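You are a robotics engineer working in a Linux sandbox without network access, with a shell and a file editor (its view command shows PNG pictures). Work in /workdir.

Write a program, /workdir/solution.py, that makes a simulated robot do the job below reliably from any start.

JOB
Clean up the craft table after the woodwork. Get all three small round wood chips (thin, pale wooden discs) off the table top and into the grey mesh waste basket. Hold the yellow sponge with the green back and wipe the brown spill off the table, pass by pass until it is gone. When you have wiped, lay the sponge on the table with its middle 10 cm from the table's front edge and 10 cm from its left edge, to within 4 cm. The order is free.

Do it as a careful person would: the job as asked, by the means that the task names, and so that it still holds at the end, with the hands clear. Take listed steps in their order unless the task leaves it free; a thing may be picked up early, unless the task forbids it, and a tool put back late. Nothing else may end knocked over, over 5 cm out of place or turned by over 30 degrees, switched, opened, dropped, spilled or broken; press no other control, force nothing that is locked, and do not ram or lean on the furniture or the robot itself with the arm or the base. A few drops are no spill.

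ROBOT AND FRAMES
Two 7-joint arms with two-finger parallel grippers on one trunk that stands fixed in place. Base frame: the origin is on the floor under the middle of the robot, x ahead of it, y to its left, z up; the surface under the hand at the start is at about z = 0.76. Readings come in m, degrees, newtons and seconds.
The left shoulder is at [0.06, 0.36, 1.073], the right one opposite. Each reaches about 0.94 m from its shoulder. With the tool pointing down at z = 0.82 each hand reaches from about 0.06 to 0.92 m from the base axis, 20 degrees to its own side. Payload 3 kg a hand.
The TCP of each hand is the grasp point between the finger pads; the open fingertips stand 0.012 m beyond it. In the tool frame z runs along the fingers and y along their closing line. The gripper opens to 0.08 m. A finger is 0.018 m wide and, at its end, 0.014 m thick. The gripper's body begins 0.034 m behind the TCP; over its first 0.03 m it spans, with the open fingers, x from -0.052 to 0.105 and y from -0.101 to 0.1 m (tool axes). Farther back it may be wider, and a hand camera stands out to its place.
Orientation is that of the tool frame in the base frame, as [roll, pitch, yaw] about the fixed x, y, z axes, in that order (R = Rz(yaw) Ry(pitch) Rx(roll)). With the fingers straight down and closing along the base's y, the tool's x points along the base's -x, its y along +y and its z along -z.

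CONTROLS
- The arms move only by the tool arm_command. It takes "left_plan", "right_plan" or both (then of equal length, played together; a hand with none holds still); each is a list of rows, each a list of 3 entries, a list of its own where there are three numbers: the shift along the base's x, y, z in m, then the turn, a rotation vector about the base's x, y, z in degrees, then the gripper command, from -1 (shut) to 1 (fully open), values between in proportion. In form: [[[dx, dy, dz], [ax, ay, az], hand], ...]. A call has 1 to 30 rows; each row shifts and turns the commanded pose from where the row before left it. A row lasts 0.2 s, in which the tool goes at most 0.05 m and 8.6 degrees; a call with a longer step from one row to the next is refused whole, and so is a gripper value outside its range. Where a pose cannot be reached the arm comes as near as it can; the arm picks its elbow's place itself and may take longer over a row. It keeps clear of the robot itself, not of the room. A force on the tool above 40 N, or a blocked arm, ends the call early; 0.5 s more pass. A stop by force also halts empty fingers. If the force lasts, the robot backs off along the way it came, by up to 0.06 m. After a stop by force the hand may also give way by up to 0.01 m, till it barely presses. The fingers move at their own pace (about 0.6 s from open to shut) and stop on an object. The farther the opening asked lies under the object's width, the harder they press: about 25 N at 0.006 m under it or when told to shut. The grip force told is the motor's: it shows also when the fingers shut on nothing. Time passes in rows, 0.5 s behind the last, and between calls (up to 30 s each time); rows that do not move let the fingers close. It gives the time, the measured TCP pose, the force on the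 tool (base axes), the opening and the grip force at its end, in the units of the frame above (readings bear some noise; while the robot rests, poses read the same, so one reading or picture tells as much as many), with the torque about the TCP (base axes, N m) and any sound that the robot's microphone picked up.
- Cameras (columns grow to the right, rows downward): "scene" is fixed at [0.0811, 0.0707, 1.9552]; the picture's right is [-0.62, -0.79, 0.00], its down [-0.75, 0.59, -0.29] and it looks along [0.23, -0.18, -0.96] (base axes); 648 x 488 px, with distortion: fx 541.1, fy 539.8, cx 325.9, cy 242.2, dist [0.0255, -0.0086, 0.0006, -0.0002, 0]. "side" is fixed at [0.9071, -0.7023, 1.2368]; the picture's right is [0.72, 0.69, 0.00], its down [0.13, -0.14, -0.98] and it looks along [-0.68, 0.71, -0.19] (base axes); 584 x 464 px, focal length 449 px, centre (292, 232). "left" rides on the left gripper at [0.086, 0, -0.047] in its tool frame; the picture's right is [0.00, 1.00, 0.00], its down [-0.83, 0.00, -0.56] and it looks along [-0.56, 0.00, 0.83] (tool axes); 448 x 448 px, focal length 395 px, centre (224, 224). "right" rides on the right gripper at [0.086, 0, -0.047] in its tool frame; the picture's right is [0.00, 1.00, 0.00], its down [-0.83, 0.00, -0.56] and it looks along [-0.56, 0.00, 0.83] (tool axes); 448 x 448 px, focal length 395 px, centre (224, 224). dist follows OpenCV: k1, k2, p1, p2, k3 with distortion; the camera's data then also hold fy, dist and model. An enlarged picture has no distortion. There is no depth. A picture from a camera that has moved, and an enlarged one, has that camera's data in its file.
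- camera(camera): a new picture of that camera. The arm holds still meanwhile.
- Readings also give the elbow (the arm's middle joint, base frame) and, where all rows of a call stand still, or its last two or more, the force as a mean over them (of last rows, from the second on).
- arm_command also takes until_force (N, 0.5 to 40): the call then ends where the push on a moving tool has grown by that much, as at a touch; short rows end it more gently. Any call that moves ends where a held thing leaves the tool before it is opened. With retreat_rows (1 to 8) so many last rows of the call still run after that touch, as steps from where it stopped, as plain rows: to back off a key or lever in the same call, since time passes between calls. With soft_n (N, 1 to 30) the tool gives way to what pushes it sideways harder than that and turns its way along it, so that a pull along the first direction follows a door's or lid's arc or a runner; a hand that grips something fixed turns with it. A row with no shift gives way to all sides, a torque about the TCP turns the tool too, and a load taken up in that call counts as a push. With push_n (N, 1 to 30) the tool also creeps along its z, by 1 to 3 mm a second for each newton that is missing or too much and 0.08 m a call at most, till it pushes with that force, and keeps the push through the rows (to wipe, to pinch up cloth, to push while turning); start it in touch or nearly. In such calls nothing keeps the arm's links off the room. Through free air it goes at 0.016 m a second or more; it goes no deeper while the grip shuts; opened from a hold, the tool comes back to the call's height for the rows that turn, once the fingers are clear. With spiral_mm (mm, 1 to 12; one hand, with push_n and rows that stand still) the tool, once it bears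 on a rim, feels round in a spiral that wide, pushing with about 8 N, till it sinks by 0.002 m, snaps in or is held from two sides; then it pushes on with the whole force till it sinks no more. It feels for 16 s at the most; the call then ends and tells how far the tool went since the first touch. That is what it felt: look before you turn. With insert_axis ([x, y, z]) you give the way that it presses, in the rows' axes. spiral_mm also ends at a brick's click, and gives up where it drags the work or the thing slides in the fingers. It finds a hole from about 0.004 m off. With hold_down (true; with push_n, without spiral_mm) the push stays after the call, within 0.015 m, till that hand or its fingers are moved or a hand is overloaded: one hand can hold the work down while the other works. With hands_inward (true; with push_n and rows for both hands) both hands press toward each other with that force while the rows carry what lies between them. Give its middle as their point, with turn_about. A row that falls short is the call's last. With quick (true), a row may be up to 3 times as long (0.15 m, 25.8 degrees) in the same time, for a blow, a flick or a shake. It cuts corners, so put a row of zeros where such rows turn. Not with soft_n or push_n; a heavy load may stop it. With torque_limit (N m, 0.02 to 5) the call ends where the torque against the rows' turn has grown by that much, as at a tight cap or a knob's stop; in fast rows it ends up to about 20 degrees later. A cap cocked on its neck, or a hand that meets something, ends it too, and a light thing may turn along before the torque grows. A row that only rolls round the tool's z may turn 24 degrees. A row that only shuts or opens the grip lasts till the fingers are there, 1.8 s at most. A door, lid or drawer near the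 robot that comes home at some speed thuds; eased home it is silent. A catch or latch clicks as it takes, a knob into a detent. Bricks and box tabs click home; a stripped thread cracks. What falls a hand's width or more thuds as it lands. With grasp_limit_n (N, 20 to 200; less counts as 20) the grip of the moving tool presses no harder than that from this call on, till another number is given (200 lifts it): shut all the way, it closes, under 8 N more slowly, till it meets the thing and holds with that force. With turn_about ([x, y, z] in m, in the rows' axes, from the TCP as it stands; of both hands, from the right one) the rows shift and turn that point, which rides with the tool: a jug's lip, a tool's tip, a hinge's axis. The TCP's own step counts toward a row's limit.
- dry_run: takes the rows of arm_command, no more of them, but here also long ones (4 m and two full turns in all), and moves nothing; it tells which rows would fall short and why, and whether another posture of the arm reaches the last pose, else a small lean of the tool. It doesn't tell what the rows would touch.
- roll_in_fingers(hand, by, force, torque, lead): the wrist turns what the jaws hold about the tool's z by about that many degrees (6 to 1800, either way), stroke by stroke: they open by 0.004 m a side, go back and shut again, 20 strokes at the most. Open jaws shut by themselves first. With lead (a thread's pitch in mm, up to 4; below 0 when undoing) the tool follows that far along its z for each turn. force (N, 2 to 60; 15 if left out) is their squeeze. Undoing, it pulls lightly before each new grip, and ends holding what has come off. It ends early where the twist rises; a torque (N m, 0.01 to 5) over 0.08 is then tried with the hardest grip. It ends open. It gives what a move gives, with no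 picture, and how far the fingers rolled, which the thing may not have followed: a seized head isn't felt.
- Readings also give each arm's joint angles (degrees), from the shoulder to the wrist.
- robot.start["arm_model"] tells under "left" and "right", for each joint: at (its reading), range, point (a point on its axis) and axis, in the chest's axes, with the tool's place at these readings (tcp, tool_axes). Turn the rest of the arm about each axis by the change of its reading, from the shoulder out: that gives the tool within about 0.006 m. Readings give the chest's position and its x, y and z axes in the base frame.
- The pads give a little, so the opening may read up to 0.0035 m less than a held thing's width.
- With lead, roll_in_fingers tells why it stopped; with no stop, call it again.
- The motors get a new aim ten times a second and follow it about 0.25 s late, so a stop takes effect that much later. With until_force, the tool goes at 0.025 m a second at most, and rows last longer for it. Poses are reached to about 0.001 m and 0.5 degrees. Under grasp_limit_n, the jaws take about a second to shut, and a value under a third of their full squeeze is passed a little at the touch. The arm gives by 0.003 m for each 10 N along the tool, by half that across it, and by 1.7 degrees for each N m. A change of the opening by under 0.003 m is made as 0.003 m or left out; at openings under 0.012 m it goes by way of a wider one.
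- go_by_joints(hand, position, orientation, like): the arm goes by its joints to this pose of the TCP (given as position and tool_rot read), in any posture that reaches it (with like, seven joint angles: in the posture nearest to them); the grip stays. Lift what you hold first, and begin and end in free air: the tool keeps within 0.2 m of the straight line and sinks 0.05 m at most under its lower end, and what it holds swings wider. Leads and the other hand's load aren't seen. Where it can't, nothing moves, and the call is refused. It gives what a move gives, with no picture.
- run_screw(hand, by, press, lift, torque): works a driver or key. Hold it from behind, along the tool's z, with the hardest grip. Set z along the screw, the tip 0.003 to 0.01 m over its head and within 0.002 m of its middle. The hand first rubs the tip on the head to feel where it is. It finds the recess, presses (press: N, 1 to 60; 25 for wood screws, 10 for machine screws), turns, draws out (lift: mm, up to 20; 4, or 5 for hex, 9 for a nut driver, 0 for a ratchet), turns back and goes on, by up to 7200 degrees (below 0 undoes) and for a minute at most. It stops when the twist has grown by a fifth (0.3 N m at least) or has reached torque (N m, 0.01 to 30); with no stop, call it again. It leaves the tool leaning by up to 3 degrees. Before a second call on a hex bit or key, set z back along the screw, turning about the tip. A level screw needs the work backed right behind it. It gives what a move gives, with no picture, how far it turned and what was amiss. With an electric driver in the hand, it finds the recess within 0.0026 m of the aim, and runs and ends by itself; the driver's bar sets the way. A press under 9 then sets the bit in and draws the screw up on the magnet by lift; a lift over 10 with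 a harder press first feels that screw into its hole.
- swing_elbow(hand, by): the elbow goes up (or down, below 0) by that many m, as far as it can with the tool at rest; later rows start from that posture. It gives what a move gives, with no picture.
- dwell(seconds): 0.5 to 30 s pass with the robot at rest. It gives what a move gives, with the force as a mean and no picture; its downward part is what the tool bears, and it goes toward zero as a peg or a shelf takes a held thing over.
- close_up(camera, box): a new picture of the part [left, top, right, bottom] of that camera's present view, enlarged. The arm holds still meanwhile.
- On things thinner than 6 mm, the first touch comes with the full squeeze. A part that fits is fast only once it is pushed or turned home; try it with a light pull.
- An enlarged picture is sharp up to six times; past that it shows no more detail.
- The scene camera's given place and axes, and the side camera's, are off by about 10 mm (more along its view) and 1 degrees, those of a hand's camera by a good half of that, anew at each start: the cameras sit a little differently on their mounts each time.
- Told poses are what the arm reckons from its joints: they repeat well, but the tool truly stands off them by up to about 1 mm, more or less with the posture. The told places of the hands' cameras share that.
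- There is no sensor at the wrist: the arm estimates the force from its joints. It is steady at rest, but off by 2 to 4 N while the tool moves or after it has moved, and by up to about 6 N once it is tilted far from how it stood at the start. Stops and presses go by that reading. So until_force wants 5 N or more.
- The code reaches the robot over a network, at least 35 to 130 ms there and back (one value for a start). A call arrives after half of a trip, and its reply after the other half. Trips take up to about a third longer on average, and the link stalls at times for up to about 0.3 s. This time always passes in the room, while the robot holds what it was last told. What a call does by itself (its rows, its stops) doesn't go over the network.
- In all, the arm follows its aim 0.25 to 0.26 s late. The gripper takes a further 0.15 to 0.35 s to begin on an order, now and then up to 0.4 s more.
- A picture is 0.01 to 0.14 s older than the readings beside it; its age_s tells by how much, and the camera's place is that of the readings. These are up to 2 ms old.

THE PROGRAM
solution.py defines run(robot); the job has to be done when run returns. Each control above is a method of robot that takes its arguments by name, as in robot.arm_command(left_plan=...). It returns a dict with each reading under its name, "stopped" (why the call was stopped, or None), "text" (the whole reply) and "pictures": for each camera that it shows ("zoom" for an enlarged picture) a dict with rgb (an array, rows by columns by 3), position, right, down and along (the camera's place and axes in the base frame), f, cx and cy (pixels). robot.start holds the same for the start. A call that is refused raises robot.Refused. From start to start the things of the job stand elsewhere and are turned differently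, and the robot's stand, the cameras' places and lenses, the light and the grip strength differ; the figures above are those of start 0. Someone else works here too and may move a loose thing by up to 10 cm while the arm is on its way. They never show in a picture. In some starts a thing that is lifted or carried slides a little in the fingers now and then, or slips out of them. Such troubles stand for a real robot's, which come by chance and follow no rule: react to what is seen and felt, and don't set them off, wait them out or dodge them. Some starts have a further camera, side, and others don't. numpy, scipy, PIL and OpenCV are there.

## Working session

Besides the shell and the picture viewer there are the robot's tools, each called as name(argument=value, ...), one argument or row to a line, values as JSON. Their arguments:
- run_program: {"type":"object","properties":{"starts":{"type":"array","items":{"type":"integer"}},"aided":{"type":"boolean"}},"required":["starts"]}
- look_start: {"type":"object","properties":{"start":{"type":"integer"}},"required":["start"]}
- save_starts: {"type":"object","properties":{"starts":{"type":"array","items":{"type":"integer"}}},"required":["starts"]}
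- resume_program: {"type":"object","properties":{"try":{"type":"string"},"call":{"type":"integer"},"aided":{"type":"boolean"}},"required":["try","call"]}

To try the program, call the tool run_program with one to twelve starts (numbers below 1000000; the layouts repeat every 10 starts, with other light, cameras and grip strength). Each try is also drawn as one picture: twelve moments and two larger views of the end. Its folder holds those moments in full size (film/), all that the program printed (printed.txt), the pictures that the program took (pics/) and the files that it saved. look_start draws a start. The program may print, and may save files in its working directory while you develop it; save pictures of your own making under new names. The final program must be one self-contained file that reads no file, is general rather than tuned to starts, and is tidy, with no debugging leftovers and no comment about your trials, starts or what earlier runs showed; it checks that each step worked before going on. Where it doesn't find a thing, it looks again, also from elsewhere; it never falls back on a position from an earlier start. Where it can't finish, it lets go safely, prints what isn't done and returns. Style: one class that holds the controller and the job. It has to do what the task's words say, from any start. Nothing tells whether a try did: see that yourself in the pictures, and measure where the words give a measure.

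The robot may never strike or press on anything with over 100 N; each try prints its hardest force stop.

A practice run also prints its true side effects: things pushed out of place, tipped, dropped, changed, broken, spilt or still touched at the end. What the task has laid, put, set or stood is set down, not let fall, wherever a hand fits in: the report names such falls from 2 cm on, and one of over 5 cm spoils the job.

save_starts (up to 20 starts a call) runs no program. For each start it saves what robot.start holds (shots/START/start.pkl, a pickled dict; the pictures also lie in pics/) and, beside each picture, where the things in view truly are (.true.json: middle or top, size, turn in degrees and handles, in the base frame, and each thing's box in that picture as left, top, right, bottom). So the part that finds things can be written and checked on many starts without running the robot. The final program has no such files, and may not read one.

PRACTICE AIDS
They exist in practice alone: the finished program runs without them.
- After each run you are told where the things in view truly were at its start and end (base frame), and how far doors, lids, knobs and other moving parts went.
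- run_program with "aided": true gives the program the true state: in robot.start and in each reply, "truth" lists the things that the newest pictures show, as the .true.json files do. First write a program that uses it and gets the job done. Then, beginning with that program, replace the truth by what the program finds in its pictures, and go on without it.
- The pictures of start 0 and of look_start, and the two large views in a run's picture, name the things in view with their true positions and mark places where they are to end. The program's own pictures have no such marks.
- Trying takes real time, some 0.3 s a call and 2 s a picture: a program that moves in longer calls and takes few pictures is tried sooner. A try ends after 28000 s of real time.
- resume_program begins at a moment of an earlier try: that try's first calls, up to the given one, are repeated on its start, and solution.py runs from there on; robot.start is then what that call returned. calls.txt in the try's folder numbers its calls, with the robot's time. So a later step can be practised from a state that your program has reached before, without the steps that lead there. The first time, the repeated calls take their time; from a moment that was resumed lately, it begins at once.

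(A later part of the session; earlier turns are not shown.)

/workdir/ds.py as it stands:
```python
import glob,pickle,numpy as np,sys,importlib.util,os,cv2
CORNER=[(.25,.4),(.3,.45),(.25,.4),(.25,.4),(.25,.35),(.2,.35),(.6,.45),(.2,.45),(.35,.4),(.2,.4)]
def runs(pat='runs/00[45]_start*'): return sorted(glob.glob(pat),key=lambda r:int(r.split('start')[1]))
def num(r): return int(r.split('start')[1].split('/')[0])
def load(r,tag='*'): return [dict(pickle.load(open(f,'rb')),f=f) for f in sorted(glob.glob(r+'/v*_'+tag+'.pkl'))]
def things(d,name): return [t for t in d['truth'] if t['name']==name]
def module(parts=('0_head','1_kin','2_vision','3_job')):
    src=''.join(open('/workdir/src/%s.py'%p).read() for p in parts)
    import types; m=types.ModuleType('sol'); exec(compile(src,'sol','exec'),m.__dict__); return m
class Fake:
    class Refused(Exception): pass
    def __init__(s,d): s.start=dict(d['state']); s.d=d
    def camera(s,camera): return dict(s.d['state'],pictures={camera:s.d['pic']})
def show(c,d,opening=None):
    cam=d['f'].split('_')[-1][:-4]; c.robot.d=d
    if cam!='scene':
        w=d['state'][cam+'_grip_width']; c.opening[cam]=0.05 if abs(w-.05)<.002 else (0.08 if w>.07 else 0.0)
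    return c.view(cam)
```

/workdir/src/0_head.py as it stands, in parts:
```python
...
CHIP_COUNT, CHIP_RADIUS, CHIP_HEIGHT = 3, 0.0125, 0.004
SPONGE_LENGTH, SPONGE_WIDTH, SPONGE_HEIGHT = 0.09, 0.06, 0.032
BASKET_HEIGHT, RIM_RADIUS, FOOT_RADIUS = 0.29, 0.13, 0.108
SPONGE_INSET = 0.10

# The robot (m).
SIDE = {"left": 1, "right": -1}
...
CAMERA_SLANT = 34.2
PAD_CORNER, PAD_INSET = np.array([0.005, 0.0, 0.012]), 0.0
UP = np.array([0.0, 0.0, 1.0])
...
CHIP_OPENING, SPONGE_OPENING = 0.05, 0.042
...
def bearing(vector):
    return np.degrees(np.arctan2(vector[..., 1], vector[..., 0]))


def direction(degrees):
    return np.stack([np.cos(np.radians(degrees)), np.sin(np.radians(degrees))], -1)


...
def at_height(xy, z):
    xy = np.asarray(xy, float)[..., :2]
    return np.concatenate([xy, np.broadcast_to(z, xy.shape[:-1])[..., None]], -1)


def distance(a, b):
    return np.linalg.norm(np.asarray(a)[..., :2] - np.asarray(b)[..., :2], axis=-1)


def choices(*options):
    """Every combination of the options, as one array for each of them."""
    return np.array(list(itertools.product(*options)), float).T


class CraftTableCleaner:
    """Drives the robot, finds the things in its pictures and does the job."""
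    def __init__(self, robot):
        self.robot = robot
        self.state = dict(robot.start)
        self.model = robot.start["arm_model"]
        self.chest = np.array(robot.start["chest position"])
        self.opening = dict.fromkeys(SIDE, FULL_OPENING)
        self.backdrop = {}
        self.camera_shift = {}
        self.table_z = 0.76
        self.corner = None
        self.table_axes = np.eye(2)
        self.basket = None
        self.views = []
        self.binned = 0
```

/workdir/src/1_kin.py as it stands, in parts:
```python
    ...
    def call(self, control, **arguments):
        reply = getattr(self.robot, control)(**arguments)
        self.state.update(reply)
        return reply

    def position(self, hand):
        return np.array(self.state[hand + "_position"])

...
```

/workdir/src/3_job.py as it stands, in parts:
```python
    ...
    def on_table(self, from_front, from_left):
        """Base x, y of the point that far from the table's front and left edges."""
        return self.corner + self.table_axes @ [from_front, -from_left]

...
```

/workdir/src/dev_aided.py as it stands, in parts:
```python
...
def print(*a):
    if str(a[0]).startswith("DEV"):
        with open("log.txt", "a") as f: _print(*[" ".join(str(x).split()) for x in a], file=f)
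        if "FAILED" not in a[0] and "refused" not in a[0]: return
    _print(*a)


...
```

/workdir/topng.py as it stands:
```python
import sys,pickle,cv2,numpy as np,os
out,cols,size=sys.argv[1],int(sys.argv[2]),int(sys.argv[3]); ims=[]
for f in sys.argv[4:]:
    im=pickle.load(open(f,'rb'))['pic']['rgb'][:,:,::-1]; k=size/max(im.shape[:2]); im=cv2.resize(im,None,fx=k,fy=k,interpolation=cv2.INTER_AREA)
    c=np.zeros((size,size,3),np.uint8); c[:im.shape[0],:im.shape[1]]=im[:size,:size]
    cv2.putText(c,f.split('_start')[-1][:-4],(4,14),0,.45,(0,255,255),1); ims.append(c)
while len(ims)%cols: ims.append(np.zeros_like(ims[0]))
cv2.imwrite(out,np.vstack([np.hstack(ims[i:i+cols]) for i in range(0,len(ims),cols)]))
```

View /workdir/m.png

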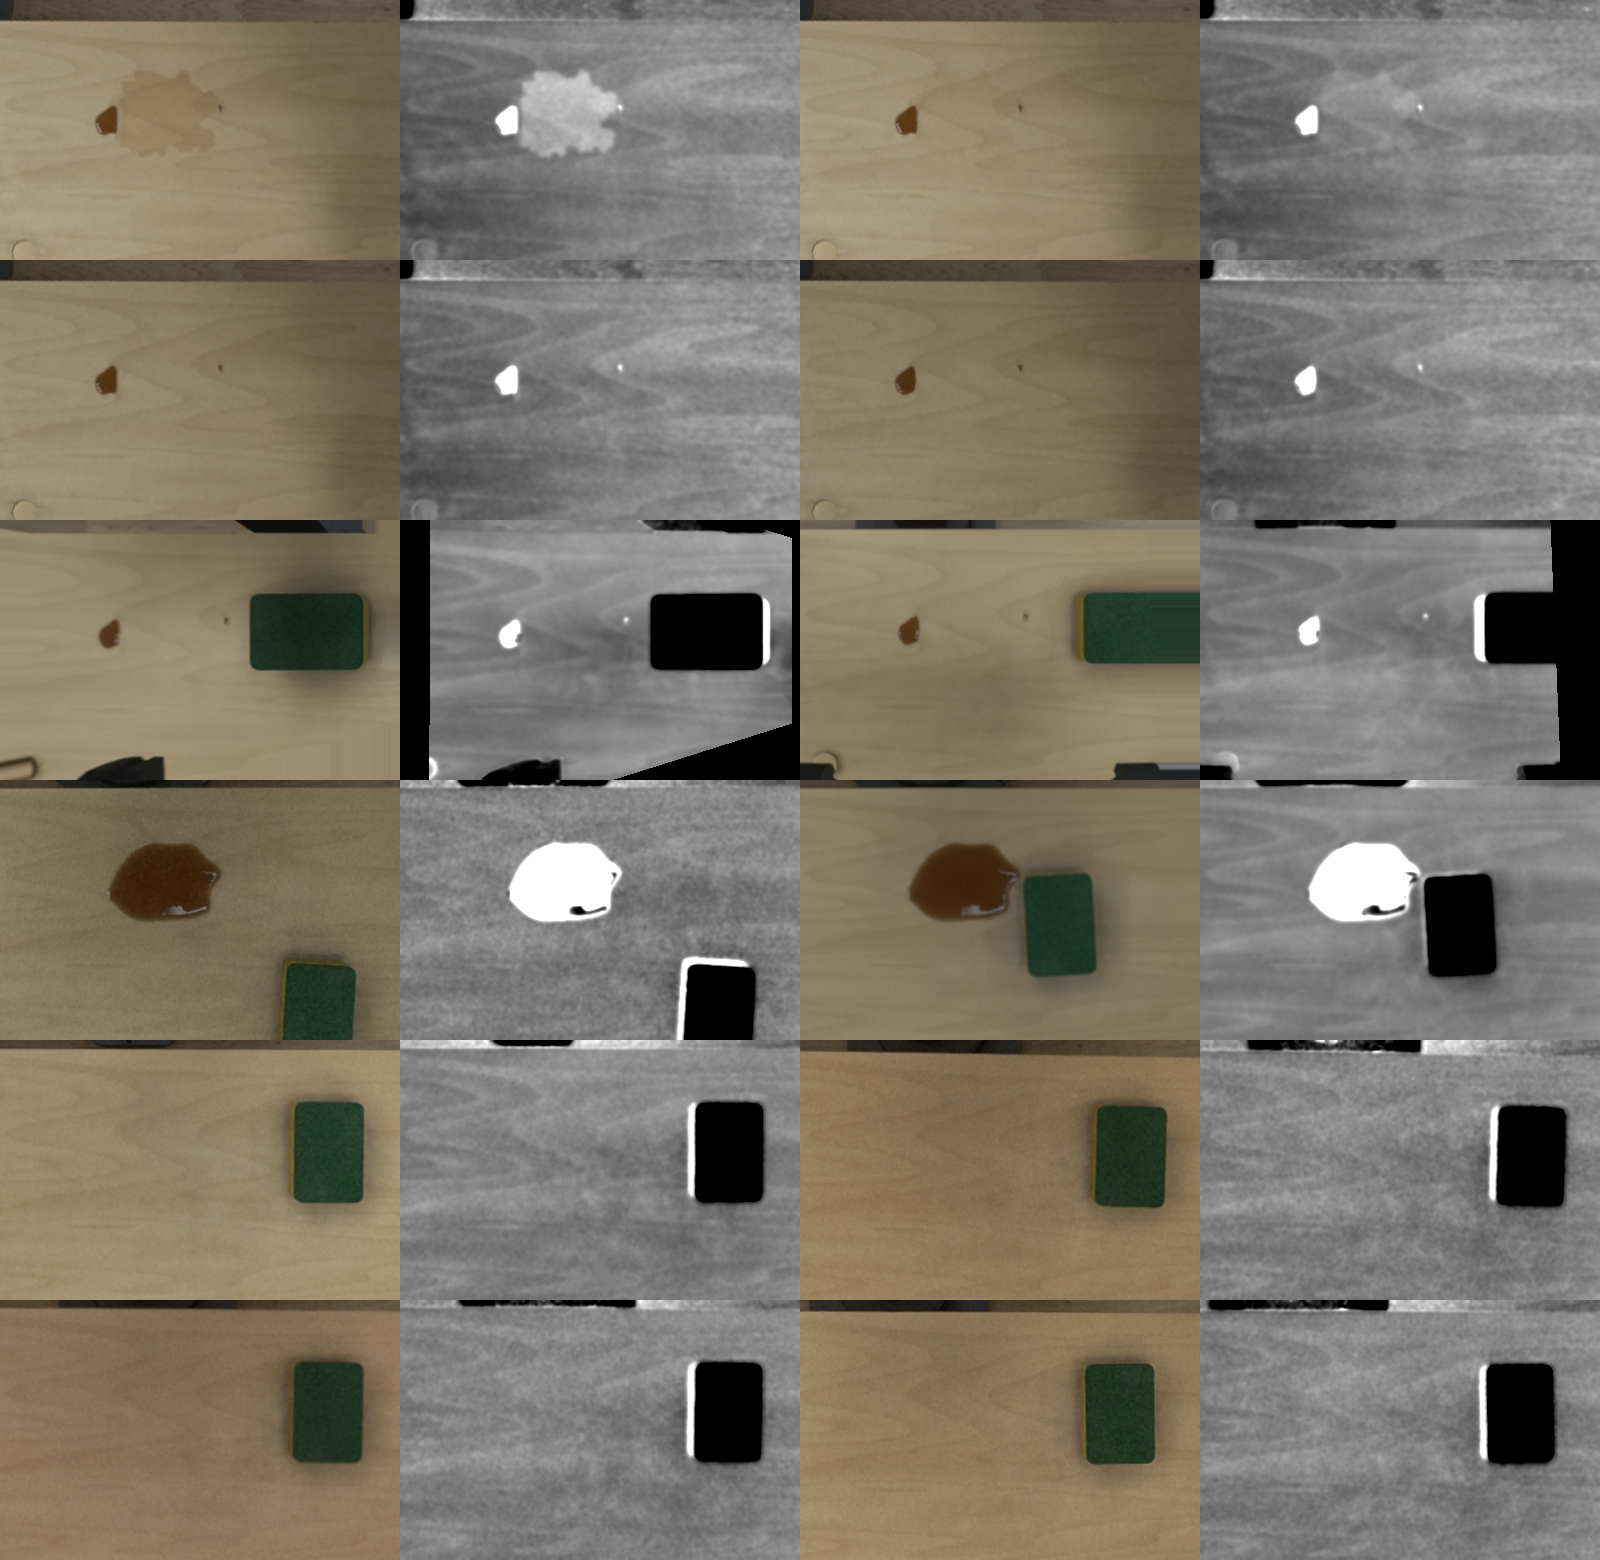

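```bash
cd /workdir; cp -r src src_v1; cat > src/2_vision.py <<'EOF'

    # ---------------------------------------------------------------- pictures

    def view(self, camera):
        """A new picture. That of a hand's camera has its place put right and the fingers masked."""
        view = dict(self.call("camera", camera=camera)["pictures"][camera])
        view["rgb"] = np.float32(view["rgb"]) + 1
        view["basis"] = np.array([view["right"], view["down"], view["along"]])
        view["clear"] = np.ones(view["rgb"].shape[:2], np.float32)
        view["wood"] = self.wood_colour(view["rgb"])
        if camera in SIDE:
            if self.opening[camera] == CHIP_OPENING:
                self.calibrate(camera, view)
            view["position"] = view["position"] + self.camera_shift[camera] @ view["basis"]
            gap = self.state[camera + "_grip_width"] / 2 - 0.003
            corners = self.position(camera) + [(0.008, -gap, 0.014), (0.008, gap, 0.014)] @ self.axes(camera).T
            (left, top), (right, _) = self.project(view, corners).astype(int)
            view["clear"][top:, :max(left, 0)] = view["clear"][top:, right:] = 0
        return view

    def calibrate(self, hand, view):
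        """Find how far a hand's camera sits off its told place from the corners of the dark finger pads."""
        self.backdrop[hand] = np.maximum(self.backdrop[hand], cv2.GaussianBlur(view["rgb"][..., 0], (0, 0), 1))
        dark = ndimage.binary_opening(self.backdrop[hand] < 0.42 * view["wood"][0], np.ones((5, 5)))
        labels = ndimage.label(dark)[0]
        corners = []
        for columns, inner in ((slice(50, 170), np.max), (slice(280, 400), np.min)):
            counts = np.bincount(labels[400:, columns].ravel(), minlength=2)[1:]
            pad = labels == 1 + np.argmax(counts)
            top = np.argmax(pad.sum(1) > 20)
            if counts.max() < 200 or not 300 < top < 435:
                return
            corners.append((inner(np.nonzero(pad[top:top + 9])[1]), top))
        (left, left_top), (right, right_top) = corners
        depth = view["f"] * self.state[hand + "_grip_width"] / max(right - left, 1)
        seen = depth * np.array([(left + right + 1) / 2 - view["cx"], (left_top + right_top) / 2 - view["cy"], view["f"]])
        shift = view["basis"] @ (self.position(hand) + self.axes(hand) @ PAD_CORNER - view["position"]) - seen / view["f"]
        if abs(left_top - right_top) < 12 and np.linalg.norm(shift) < 0.022:
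            self.camera_shift[hand] = shift

    @staticmethod
    def project(view, points):
        """Column and row of points in a picture."""
        local = (points - view["position"]) @ view["basis"].T
        flat = local[..., :2] / np.maximum(local[..., 2:], 1e-3)
        square = np.minimum(np.sum(flat ** 2, -1, keepdims=True), 1)
        k1, k2 = view.get("dist", (0, 0))[:2]
        focal, centre = np.array([view["f"], view.get("fy", view["f"])]), np.array([view["cx"], view["cy"]])
        return flat * (1 + k1 * square + k2 * square ** 2) * focal + centre - 0.5

    @staticmethod
    def wood_colour(rgb):
        """The colour of the well lit table top in a picture."""
        colours = cv2.blur(rgb, (5, 5))[::4, ::4].reshape(-1, 3)
        red, green, blue = colours.T
        woody = (red > 0.98 * green) & (red < 1.45 * green) & (blue > 0.5 * green) & (blue < 0.9 * green)
        warmth = np.where(woody, red + green - 2 * blue, 0)
        return np.median(colours[warmth >= np.percentile(warmth, 90)], 0)

    def pixel_size(self, view, point):
        return np.linalg.norm(at_height(point, self.table_z) - view["position"]) / view["f"]

    def flatten(self, view, area, height, step, blur=0.0):
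        """A picture as a map of the level `height` above the table: places, where it shows them, and
        how much lighter, redder and bluer than the table top they are (logarithms)."""
        places = np.stack(np.meshgrid(*[np.arange(a, b, step) for a, b in zip(*area)], indexing="ij"), -1)
        pixels = np.float32(self.project(view, at_height(places, self.table_z + height)))
        sigma = max(0.3, max(blur, 0.45 * step) / self.pixel_size(view, np.mean(area, 0)))
        rgb = cv2.remap(cv2.GaussianBlur(view["rgb"], (0, 0), sigma), pixels, None, cv2.INTER_LINEAR,
                        borderMode=cv2.BORDER_REPLICATE)
        red, green, blue = np.moveaxis(np.log(rgb / view["wood"]), -1, 0)
        shown = cv2.remap(view["clear"], pixels, None, cv2.INTER_LINEAR) > 0.99
        return places, shown, (red + green) / 2, red - green, blue - green

    @staticmethod
    def wooden(light, red, blue):
        return (np.abs(red) < 0.14) & (np.abs(blue) < 0.22) & (light > -0.9)

    def area_under(self, view, reach=0.4):
        """The bounds of the part of the table's working depth that a picture may show."""
        middle = view["position"] + view["along"] * (view["position"][2] - self.table_z) / -view["along"][2]
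        corners = np.array([self.on_table(x, y) for x in (0, WORK_DEPTH) for y in (0, 1.3)])
        low = np.clip(middle[:2] - reach, corners.min(0) - 0.01, corners.max(0) - 0.1)
        return low, np.clip(middle[:2] + reach, low + 0.1, corners.max(0) + 0.01)

    def open_top(self, view, places, inset):
        """Which places lie `inset` inside the table's edges and are not seen through the basket."""
        local = (places - self.corner) @ self.table_axes
        free = (local[..., 0] > inset) & (local[..., 1] < -inset)
        for rise in np.linspace(0, 1, 6):
            sight = places + (view["position"][:2] - places) * rise * BASKET_HEIGHT / (view["position"][2] - self.table_z)
            free = free & (distance(sight, self.basket) > FOOT_RADIUS + rise * (RIM_RADIUS + 0.02 - FOOT_RADIUS))
        return free

    # ---------------------------------------------------------------- things in a picture

    def table_in(self, view):
        """The table's front left corner and its axes (inward from the front edge, to the left), or None."""
        step = 0.002
        places, shown, light, red, blue = self.flatten(view, ((0.05, -0.3), (1.1, 0.9)), 0, step, blur=step)
        warm = np.exp(light)[..., None] * np.exp(np.stack([red / 2, -red / 2, blue - red / 2], -1)) * view["wood"]
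        top = largest(ndimage.binary_opening(shown & (warm @ [1, 1, -2] > 0.68 * view["wood"] @ [1, 1, -2]), np.ones((7, 7))))
        inside = ndimage.binary_erosion(shown, iterations=3)
        rows, columns = np.nonzero(top.any(1))[0], np.nonzero(top.any(0))[0]
        front = np.argmax(top, 0)[columns], columns
        left = rows, top.shape[1] - 1 - np.argmax(top[:, ::-1], 1)[rows]
        front, left = places[front][inside[front]], places[left][inside[left]]
        if min(len(front), len(left)) * step < 0.12:
            return None
        fits = []
        for angle in np.arange(-15, 15.1, 0.25):
            axes = np.stack([direction(angle), direction(angle + 90)], 1)
            offsets, lengths = [], []
            for across in (front @ axes[:, 0], left @ axes[:, 1]):
                close = np.abs(across[:, None] - across) < 0.003
                offsets.append(across[close[np.argmax(close.sum(1))]].mean())
                lengths.append(step * np.maximum(0, 1 - np.abs(across - offsets[-1]) / 0.006).sum())
            fits.append((lengths, axes @ offsets, axes))
        lengths, corner, axes = max(fits, key=lambda fit: sum(fit[0]))
        return (corner, axes) if min(lengths) > 0.1 else None

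    def basket_in(self, view):
        """Where the basket's grey bottom and, above it, its rim fit a picture, or None."""
        step, reach = 0.003, 55
        radius = step * np.hypot(*np.mgrid[-reach:reach + 1, -reach:reach + 1])

        def ring(at, width):
            weights = np.float32(np.exp(-0.5 * ((radius - at) / width) ** 2))
            return weights / weights.sum()

        def evidence(height, kernel):
            places, shown, light, red, blue = self.flatten(view, ((0.0, -1.0), (1.2, 0.6)), height, step)
            grey = np.clip((blue - red) / 0.3, 0, 1) * np.clip((light + 1.5) / 0.4, 0, 1)
            return places, np.maximum(0, cv2.filter2D(np.float32(np.where(shown, grey, 0.2)), -1, kernel))

        middle = RIM_RADIUS - 0.003
        places, bottom = evidence(0.015, (ring(0.03, 0.02) + ring(0.065, 0.015) + ring(0.095, 0.006)) / 3 - ring(0.135, 0.008))
        rim = evidence(BASKET_HEIGHT - 0.003, ring(middle, 0.002) - (ring(middle - 0.013, 0.003) + ring(middle + 0.013, 0.003)) / 2)[1]
        best = np.unravel_index(np.argmax(rim * bottom), rim.shape)
        return places[best] if rim[best] > 0.12 and bottom[best] > 0.45 else None

    def chips_in(self, view, area, step):
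        """(score, place) of each wood-coloured patch of a chip's size with a dark line or another
        colour round it, the clearest first."""
        margin = CHIP_RADIUS + 0.009
        places, shown, light, red, blue = self.flatten(view, (area[0] - margin, area[1] + margin), CHIP_HEIGHT, step)
        reach = int(margin / step)
        offsets = step * np.stack(np.mgrid[-reach:reach + 1, -reach:reach + 1], -1)
        outside, sector = np.linalg.norm(offsets, axis=-1) - CHIP_RADIUS, bearing(offsets) // 30 % 12
        pixel = np.clip(0.9 * self.pixel_size(view, np.mean(area, 0)), 0.0007, 0.0016)

        def mean(image, weights):
            return cv2.filter2D(np.float32(image), -1, np.float32(weights / weights.sum()))[reach:-reach, reach:-reach]

        def ring(image, at, width):
            return np.array([mean(image, np.exp(-0.8 * ((outside - at) / width) ** 2) * (sector == k)) for k in range(12)])

        wooden = self.wooden(light, red, blue)
        inner, line, outer = ring(light, -1.3 * pixel, pixel), ring(light, 1.3 * pixel, pixel), ring(light, 0.0065, 0.0013)
        depth = np.minimum(inner, (inner + outer) / 2) - line
        if pixel > 0.001:
            # From afar, a dark line counts only where it is no part of a cord, an edge or a stain.
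            labels = ndimage.label(~wooden | ~shown | (light < ndimage.grey_closing(light, int(0.012 / step)) - 0.3))[0]
            extent = np.array([0] + [max(span.stop - span.start for span in box) for box in ndimage.find_objects(labels)])
            depth[(ring(extent[labels] * step > 0.04, 1.3 * pixel, 1.5 * pixel) > 0.08) | (outer < inner - 0.18)] = 0
        on_wood = np.minimum(np.sort(depth, 0)[1:10], 0.2).mean(0) * (mean(wooden & shown, (outside > 0.004) & (outside < 0.009)) > 0.4)
        top = mean(wooden & shown, outside < -2 * pixel)
        on_other = 0.4 * (mean(~wooden & shown, (outside > pixel) & (outside < 0.004)) * top ** 4 - 0.7)
        score = np.maximum(on_wood, on_other) * (top > 0.97)
        peaks = (score > 0.02) & (score == ndimage.maximum_filter(score, int(0.025 / step)))
        found = zip(score[peaks], places[reach:-reach, reach:-reach][peaks])
        return sorted((chip for chip in found if self.open_top(view, chip[1], -0.005)), key=lambda chip: -chip[0])

    def chips_inside(self, view):
        """How many chips cover the basket's bottom in a picture from above."""
        step = 0.001
        places, shown, light, red, blue = self.flatten(view, (self.basket - 0.11, self.basket + 0.11), 0.008, step)
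        wood = shown & (np.abs(red) < 0.2) & (blue < 0.14) & (light > -0.9) & (distance(places, self.basket) < FOOT_RADIUS - 0.004)
        labels = ndimage.label(ndimage.binary_opening(wood, np.ones((9, 9))))[0]
        return int(np.sum(np.floor(np.bincount(labels.ravel())[1:] * step ** 2 / (np.pi * CHIP_RADIUS ** 2) + 0.65)))

    def sponge_in(self, view):
        """The middle of the sponge's green back and the bearing of its long side, or None."""
        step = 0.001
        places, shown, _, red, blue = self.flatten(view, self.area_under(view), SPONGE_HEIGHT, step, blur=step)
        green = shown & (red < -0.5)
        inner_blue = cv2.GaussianBlur(blue * green, (0, 0), 3) / (cv2.GaussianBlur(1.0 * green, (0, 0), 3) + 1e-6)
        labels = ndimage.label(ndimage.binary_opening(green & (inner_blue < -0.05), np.ones((7, 7))))[0]
        for label, box in enumerate(ndimage.find_objects(labels), 1):
            patch = places[box][labels[box] == label]
            middle, sides, angle = cv2.minAreaRect(np.float32(patch / step))
            misfit = np.abs(step * np.sort(sides) - [SPONGE_WIDTH, SPONGE_LENGTH])
            if misfit[0] < 0.007 and misfit[1] < 0.011 and len(patch) > 0.8 * np.prod(sides):
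                return step * np.array(middle), angle + 90 * (sides[1] > sides[0])
        return None

    def stains_in(self, view):
        """Points of the table top that are browner than its wood, and their excess of brown."""
        step = 0.001
        places, shown, _, red, blue = self.flatten(view, self.area_under(view), 0, step, blur=0.0012)
        bare = shown & self.open_top(view, places, 0.012) & ~ndimage.maximum_filter(red < -0.5, 37)
        red, blue = (tint - np.median(tint[bare] if bare.any() else tint) for tint in (red, blue))
        stain = ndimage.binary_opening(bare & (red - blue > 0.1) & (blue < -0.04), np.ones((3, 3)))
        return places[stain], (red - blue)[stain]

    def clutter_in(self, view):
        """Points on top of all that lies on the table. Evenly coloured patches are flat; others count as tall."""
        step = 0.003
        places, shown, light, red, blue = self.flatten(view, self.area_under(view), 0, step)
        other = shown & self.open_top(view, places, 0.012) & ~self.wooden(light, red, blue)
        labels, count = ndimage.label(ndimage.binary_erosion(other))
        height = np.zeros(other.shape)
        for label in range(1, count + 1):
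            patch = labels == label
            tall = light[patch].std() > 0.2 and np.median(blue[patch]) > -0.05
            height[patch] = CLUTTER_HEIGHT if tall else SPONGE_HEIGHT if np.median(blue[patch]) < -0.05 > np.median(red[patch]) else CHIP_HEIGHT
        height = ndimage.maximum_filter(height, 3)[::3, ::3]
        return at_height(places[::3, ::3], self.table_z + height)[height > 0]
EOF
python - <<'EOF'
s=open('/workdir/src/0_head.py').read()
s=s.replace("PAD_CORNER, PAD_INSET = np.array([0.005, 0.0, 0.012]), 0.0","PAD_CORNER = np.array([0.005, 0.0, 0.012])")
s=s.replace("SPONGE_INSET = 0.10\n","SPONGE_INSET = 0.10\nWORK_DEPTH, CLUTTER_HEIGHT = 0.44, 0.09\n")
s=s.replace("        self.backdrop = {}\n        self.camera_shift = {}\n","        self.backdrop = dict.fromkeys(SIDE, 0.0)\n        self.camera_shift = dict.fromkeys(SIDE, np.zeros(3))\n")
s=s.replace('''def choices(''','''def largest(mask):
    """The largest connected part of a mask."""
    labels = ndimage.label(mask)[0]
    return labels == 1 + np.argmax(np.bincount(labels.ravel(), minlength=2)[1:])


def choices(''')
open('/workdir/src/0_head.py','w').write(s)
EOF
cat > e8.py <<'EOF'
from ds import *
m=module(); ims=[]
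for r in runs():
    D=load(r,'chip_left'); c=m.CraftTableCleaner(Fake(D[0]))
    for d in D: show(c,d)
    c.corner=np.array(CORNER[num(r)%10]); c.basket=np.array(things(load(r,'basket_right')[0],'waste paper basket')[0]['centre'][:2])
    out=[(c.camera_shift['left']*1000).round(1)]
    t=c.table_in(show(c,load(r,'spill_left')[0])); out.append(((t[0]-c.corner)*1000).round())
    out.append(''.join('.' if c.sponge_in(show(c,d)) else 'X' for d in load(r,'survey_left')[:1]+load(r,'spill_left')+load(r,'sponge_left')+load(r,'end_left')[:1]))
    for d in load(r,'spill_left')+load(r,'end_left')[:1]:
        P,e=c.stains_in(show(c,d)); L=P-c.corner
        out.append((len(P),int((e>.5).sum()),L.min(0).round(2).tolist(),L.max(0).round(2).tolist()) if len(P) else 0)
    out.append([(c.chips_inside(show(c,d)),sum(m.distance(t['centre'],c.basket)<.11 for t in things(d,'wooden disc'))) for d in load(r,'end_left')[1:]])
    print(num(r),*out)
    v=show(c,load(r,'survey_left')[0]); C=c.clutter_in(v); im=v['rgb'][:,:,::-1].clip(0,255).astype(np.uint8).copy()
    for p in C:
        u=c.project(v,np.r_[p[:2],.76]); h=p[2]-.76
        cv2.circle(im,(int(u[0]),int(u[1])),2,(0,0,255) if h>.05 else (0,255,255) if h>.01 else (255,255,255),-1)
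    ims.append(cv2.resize(im,(330,330)))
cv2.imwrite('m.png',np.vstack([np.hstack(ims[i:i+5]) for i in range(0,15,5)]))
EOF
time python e8.py
```

```text
0 [-0.8  3.2  2.3] [ 2. -1.] ..... (6500, 5088, [0.06, -0.32], [0.36, -0.1]) (340, 0, [0.34, -0.15], [0.35, -0.09]) [(3, np.int64(3))]
1 [-3.  -0.5 -2.4] [ 5. -2.] ..... (6546, 5326, [0.06, -0.32], [0.36, -0.11]) (591, 0, [0.34, -0.16], [0.36, -0.09]) [(3, np.int64(3))]
2 [ 3.7  0.3 -3.8] [-1. -0.] ..... (7085, 5636, [0.05, -0.31], [0.36, -0.12]) (436, 0, [0.33, -0.16], [0.36, -0.08]) [(3, np.int64(3))]
3 [ 1.5 -0.8 -4.7] [-3.  0.] ..... (6551, 5398, [0.05, -0.31], [0.35, -0.11]) (596, 0, [0.33, -0.18], [0.37, -0.09]) [(3, np.int64(3))]
4 [-1.3  7.3  1.9] [ 0. -3.] ..... (7223, 5527, [0.06, -0.31], [0.36, -0.1]) (595, 0, [0.34, -0.17], [0.36, -0.1]) [(3, np.int64(3))]
5 [ 4.4  2.1 -4.7] [4. 0.] ..... (6245, 5076, [0.05, -0.32], [0.35, -0.13]) (15, 0, [0.34, -0.12], [0.34, -0.11]) [(3, np.int64(3))]
6 [-1.8  3.9 -1.8] [ 5. -3.] ..... (5434, 4289, [0.06, -0.32], [0.36, -0.12]) (36, 0, [0.35, -0.14], [0.35, -0.12]) [(3, np.int64(3))]
7 [-1.9  2.1  3. ] [ 0. -3.] ..... (6973, 5547, [0.06, -0.31], [0.35, -0.1]) (411, 0, [0.34, -0.16], [0.36, -0.1]) [(3, np.int64(3))]
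8 [1.9 3.2 0.7] [ 0. -0.] ..... (6421, 5274, [0.05, -0.32], [0.36, -0.11]) (230, 0, [0.34, -0.16], [0.35, -0.11]) [(1, np.int64(3))]
9 [-1.8 -0.7  3.9] [6. 4.] ..... (7532, 5493, [0.06, -0.31], [0.37, -0.1]) (934, 0, [0.34, -0.19], [0.37, -0.09]) [(3, np.int64(3))]
13 [-1.  -2.7  9.9] [-2. -1.] ..... (6410, 5279, [0.05, -0.31], [0.35, -0.11]) (219, 0, [0.33, -0.14], [0.35, -0.1]) [(3, np.int64(3))]
15 [-2.6  3.  -5. ] [3. 1.] ..... (6259, 4705, [0.06, -0.31], [0.36, -0.09]) (522, 0, [0.34, -0.18], [0.36, -0.1]) [(3, np.int64(3))]
17 [ -1.4   2.5 -15. ] [  1. -10.] ..... (7252, 5625, [0.06, -0.32], [0.36, -0.12]) (561, 0, [0.34, -0.18], [0.36, -0.1]) [(3, np.int64(3))]
18 [-7.3  2.1  1.3] [ 1. -3.] ..... (6646, 5080, [0.06, -0.31], [0.36, -0.1]) (259, 0, [0.34, -0.15], [0.35, -0.1]) [(1, np.int64(3))]
19 [-0.9 -9.4  3.8] [-5. -3.] ..... (7006, 5361, [0.05, -0.31], [0.36, -0.09]) (348, 0, [0.33, -0.15], [0.36, -0.09]) [(3, np.int64(3))]
real	0m8.176s
user	0m7.665s
sys	0m0.907s
```

View /workdir/m.png

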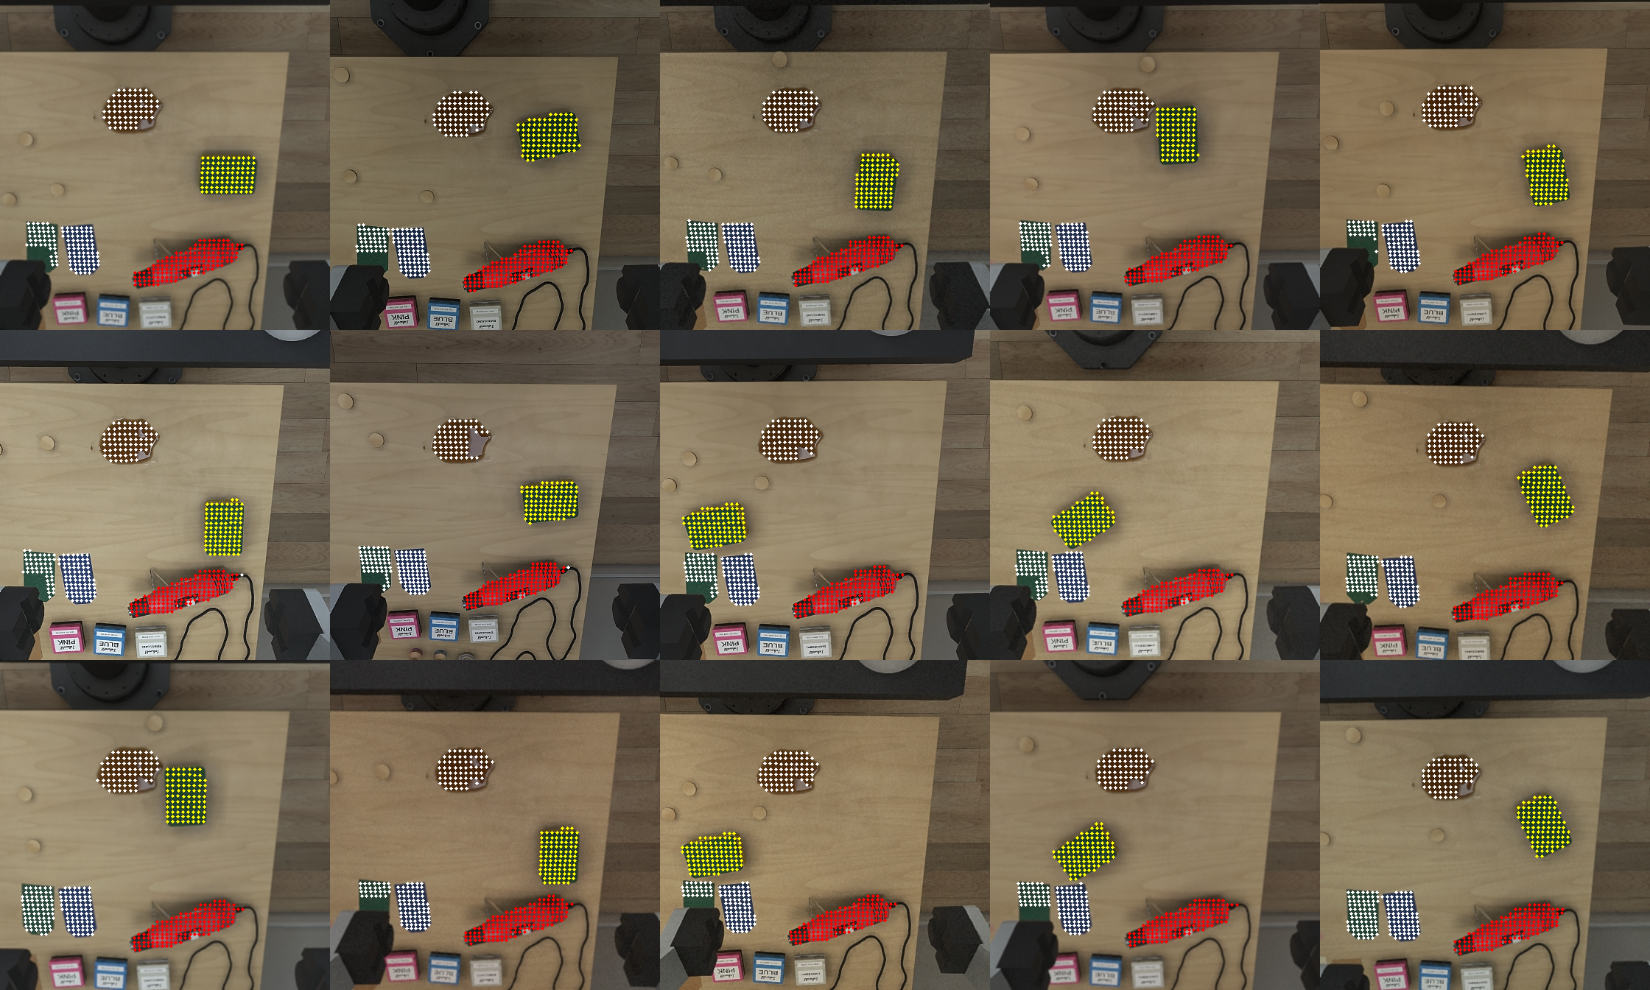

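```bash
cd /workdir; python topng.py m.png 5 320 $(for n in 005_start8 005_start18 005_start5 005_start9 004_start6; do ls runs/$n/*end_left.pkl | tail -1; done) $(for n in 005_start8 005_start18 005_start5 005_start9 004_start6; do ls runs/$n/*dropped_left.pkl | tail -1; done)  $(for n in 005_start8 005_start18 005_start5 005_start9 004_start6; do ls runs/$n/*basket_right.pkl | tail -1; done)
```

```text
(no output)
```

View /workdir/m.png

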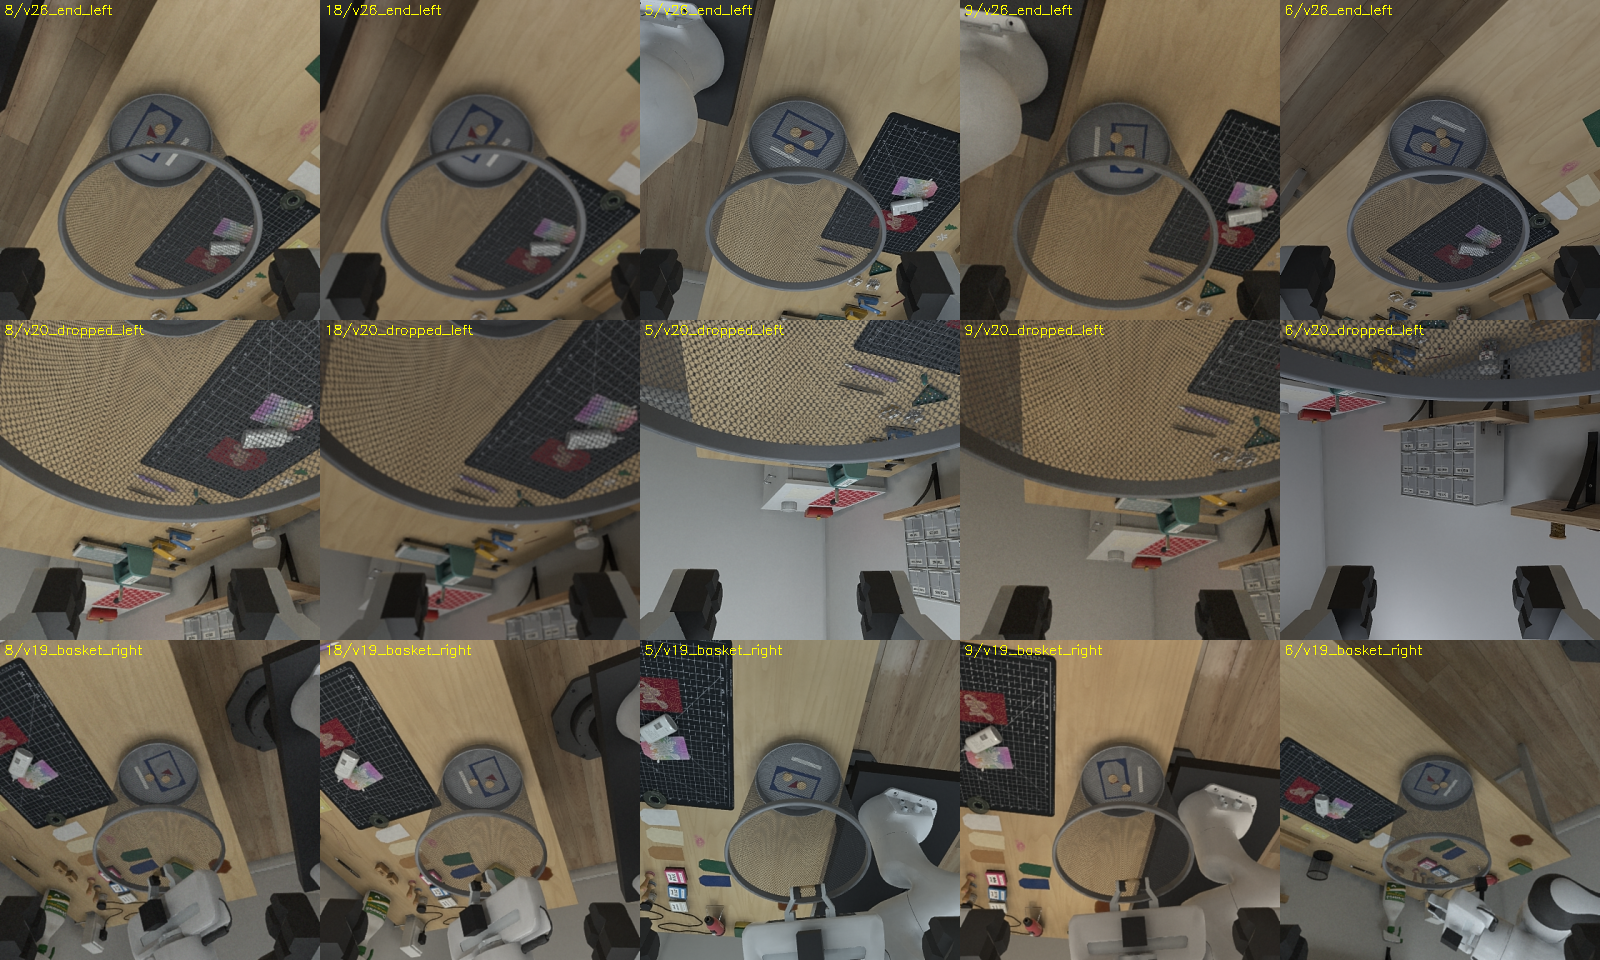

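```bash
cd /workdir; cat > e9.py <<'EOF'
from ds import *
from scipy import ndimage
m=module(); ims=[]
for r in runs():
    D=load(r,'basket_right'); c=m.CraftTableCleaner(Fake(D[0])); out=[]
    for d in D[1::2]+D[-1:]:
        v=show(c,d); c.basket=c.basket_in(v)
        P,sh,l,red,blue=c.flatten(v,(c.basket-.11,c.basket+.11),.008,.001,.0015)
        warm=red-blue; ins=m.distance(P,c.basket)<.1
        base=np.median(warm[ins])
        lab=ndimage.label(ndimage.binary_opening((warm>base*.5)&(red<.2)&(l>-.8)&ins,np.ones((7,7))))[0]
        out.append((c.chips_inside(v),int(sum(m.distance(t['centre'],c.basket)<.11 and t['centre'][2]<.8 for t in things(d,'wooden disc'))),(np.bincount(lab.ravel())[1:]/491).round(1).tolist()))
    ims.append(np.clip(255+warm*400,0,255).astype(np.uint8)[:220,:220])
    print(num(r),round(base,2),out)
cv2.imwrite('m.png',np.vstack([np.hstack(ims[i:i+5]) for i in range(0,15,5)]))
EOF
python e9.py
```

```text
0 -0.41 [(0, 0, []), (1, 1, [1.1]), (2, 2, [1.0, 1.1])]
1 -0.44 [(0, 0, []), (1, 1, [1.0]), (2, 2, [1.0, 1.0]), (2, 2, [1.0, 1.0])]
2 -0.44 [(0, 0, []), (1, 1, [1.0]), (2, 2, [1.0, 1.0]), (2, 2, [1.0, 1.0])]
3 -0.43 [(1, 1, [1.0]), (1, 2, [1.3]), (1, 2, [1.2])]
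4 -0.43 [(0, 0, []), (1, 1, [1.1]), (2, 2, [1.0, 1.1]), (2, 2, [1.0, 1.1])]
5 -0.44 [(0, 0, []), (1, 1, [1.1]), (2, 2, [1.2, 1.0]), (2, 2, [1.2, 1.0])]
6 -0.47 [(0, 0, []), (1, 1, [1.0]), (2, 2, [2.1]), (2, 2, [2.1])]
7 -0.41 [(0, 0, []), (1, 1, [1.0]), (2, 2, [1.0, 1.0]), (2, 2, [1.0, 1.0])]
8 -0.45 [(0, 0, []), (1, 1, [0.9]), (2, 2, [0.9, 1.0]), (2, 2, [0.9, 1.0])]
9 -0.42 [(0, 0, []), (1, 1, [1.2]), (2, 2, [1.1, 1.1]), (2, 2, [1.1, 1.1])]
13 -0.43 [(0, 0, []), (1, 1, [0.9]), (2, 2, [1.1, 1.0]), (2, 2, [1.1, 0.9])]
15 -0.44 [(0, 0, []), (1, 1, [1.0]), (2, 2, [1.1, 1.0]), (2, 2, [1.1, 1.0])]
17 -0.41 [(0, 0, []), (1, 1, [1.1]), (2, 2, [1.0, 1.1]), (2, 2, [1.0, 1.1])]
18 -0.44 [(0, 0, []), (1, 1, [1.0]), (2, 2, [1.0, 1.0]), (2, 2, [1.0, 1.0])]
19 -0.42 [(0, 0, []), (1, 1, [1.1]), (2, 2, [1.0, 1.1]), (2, 2, [1.0, 1.1])]
```

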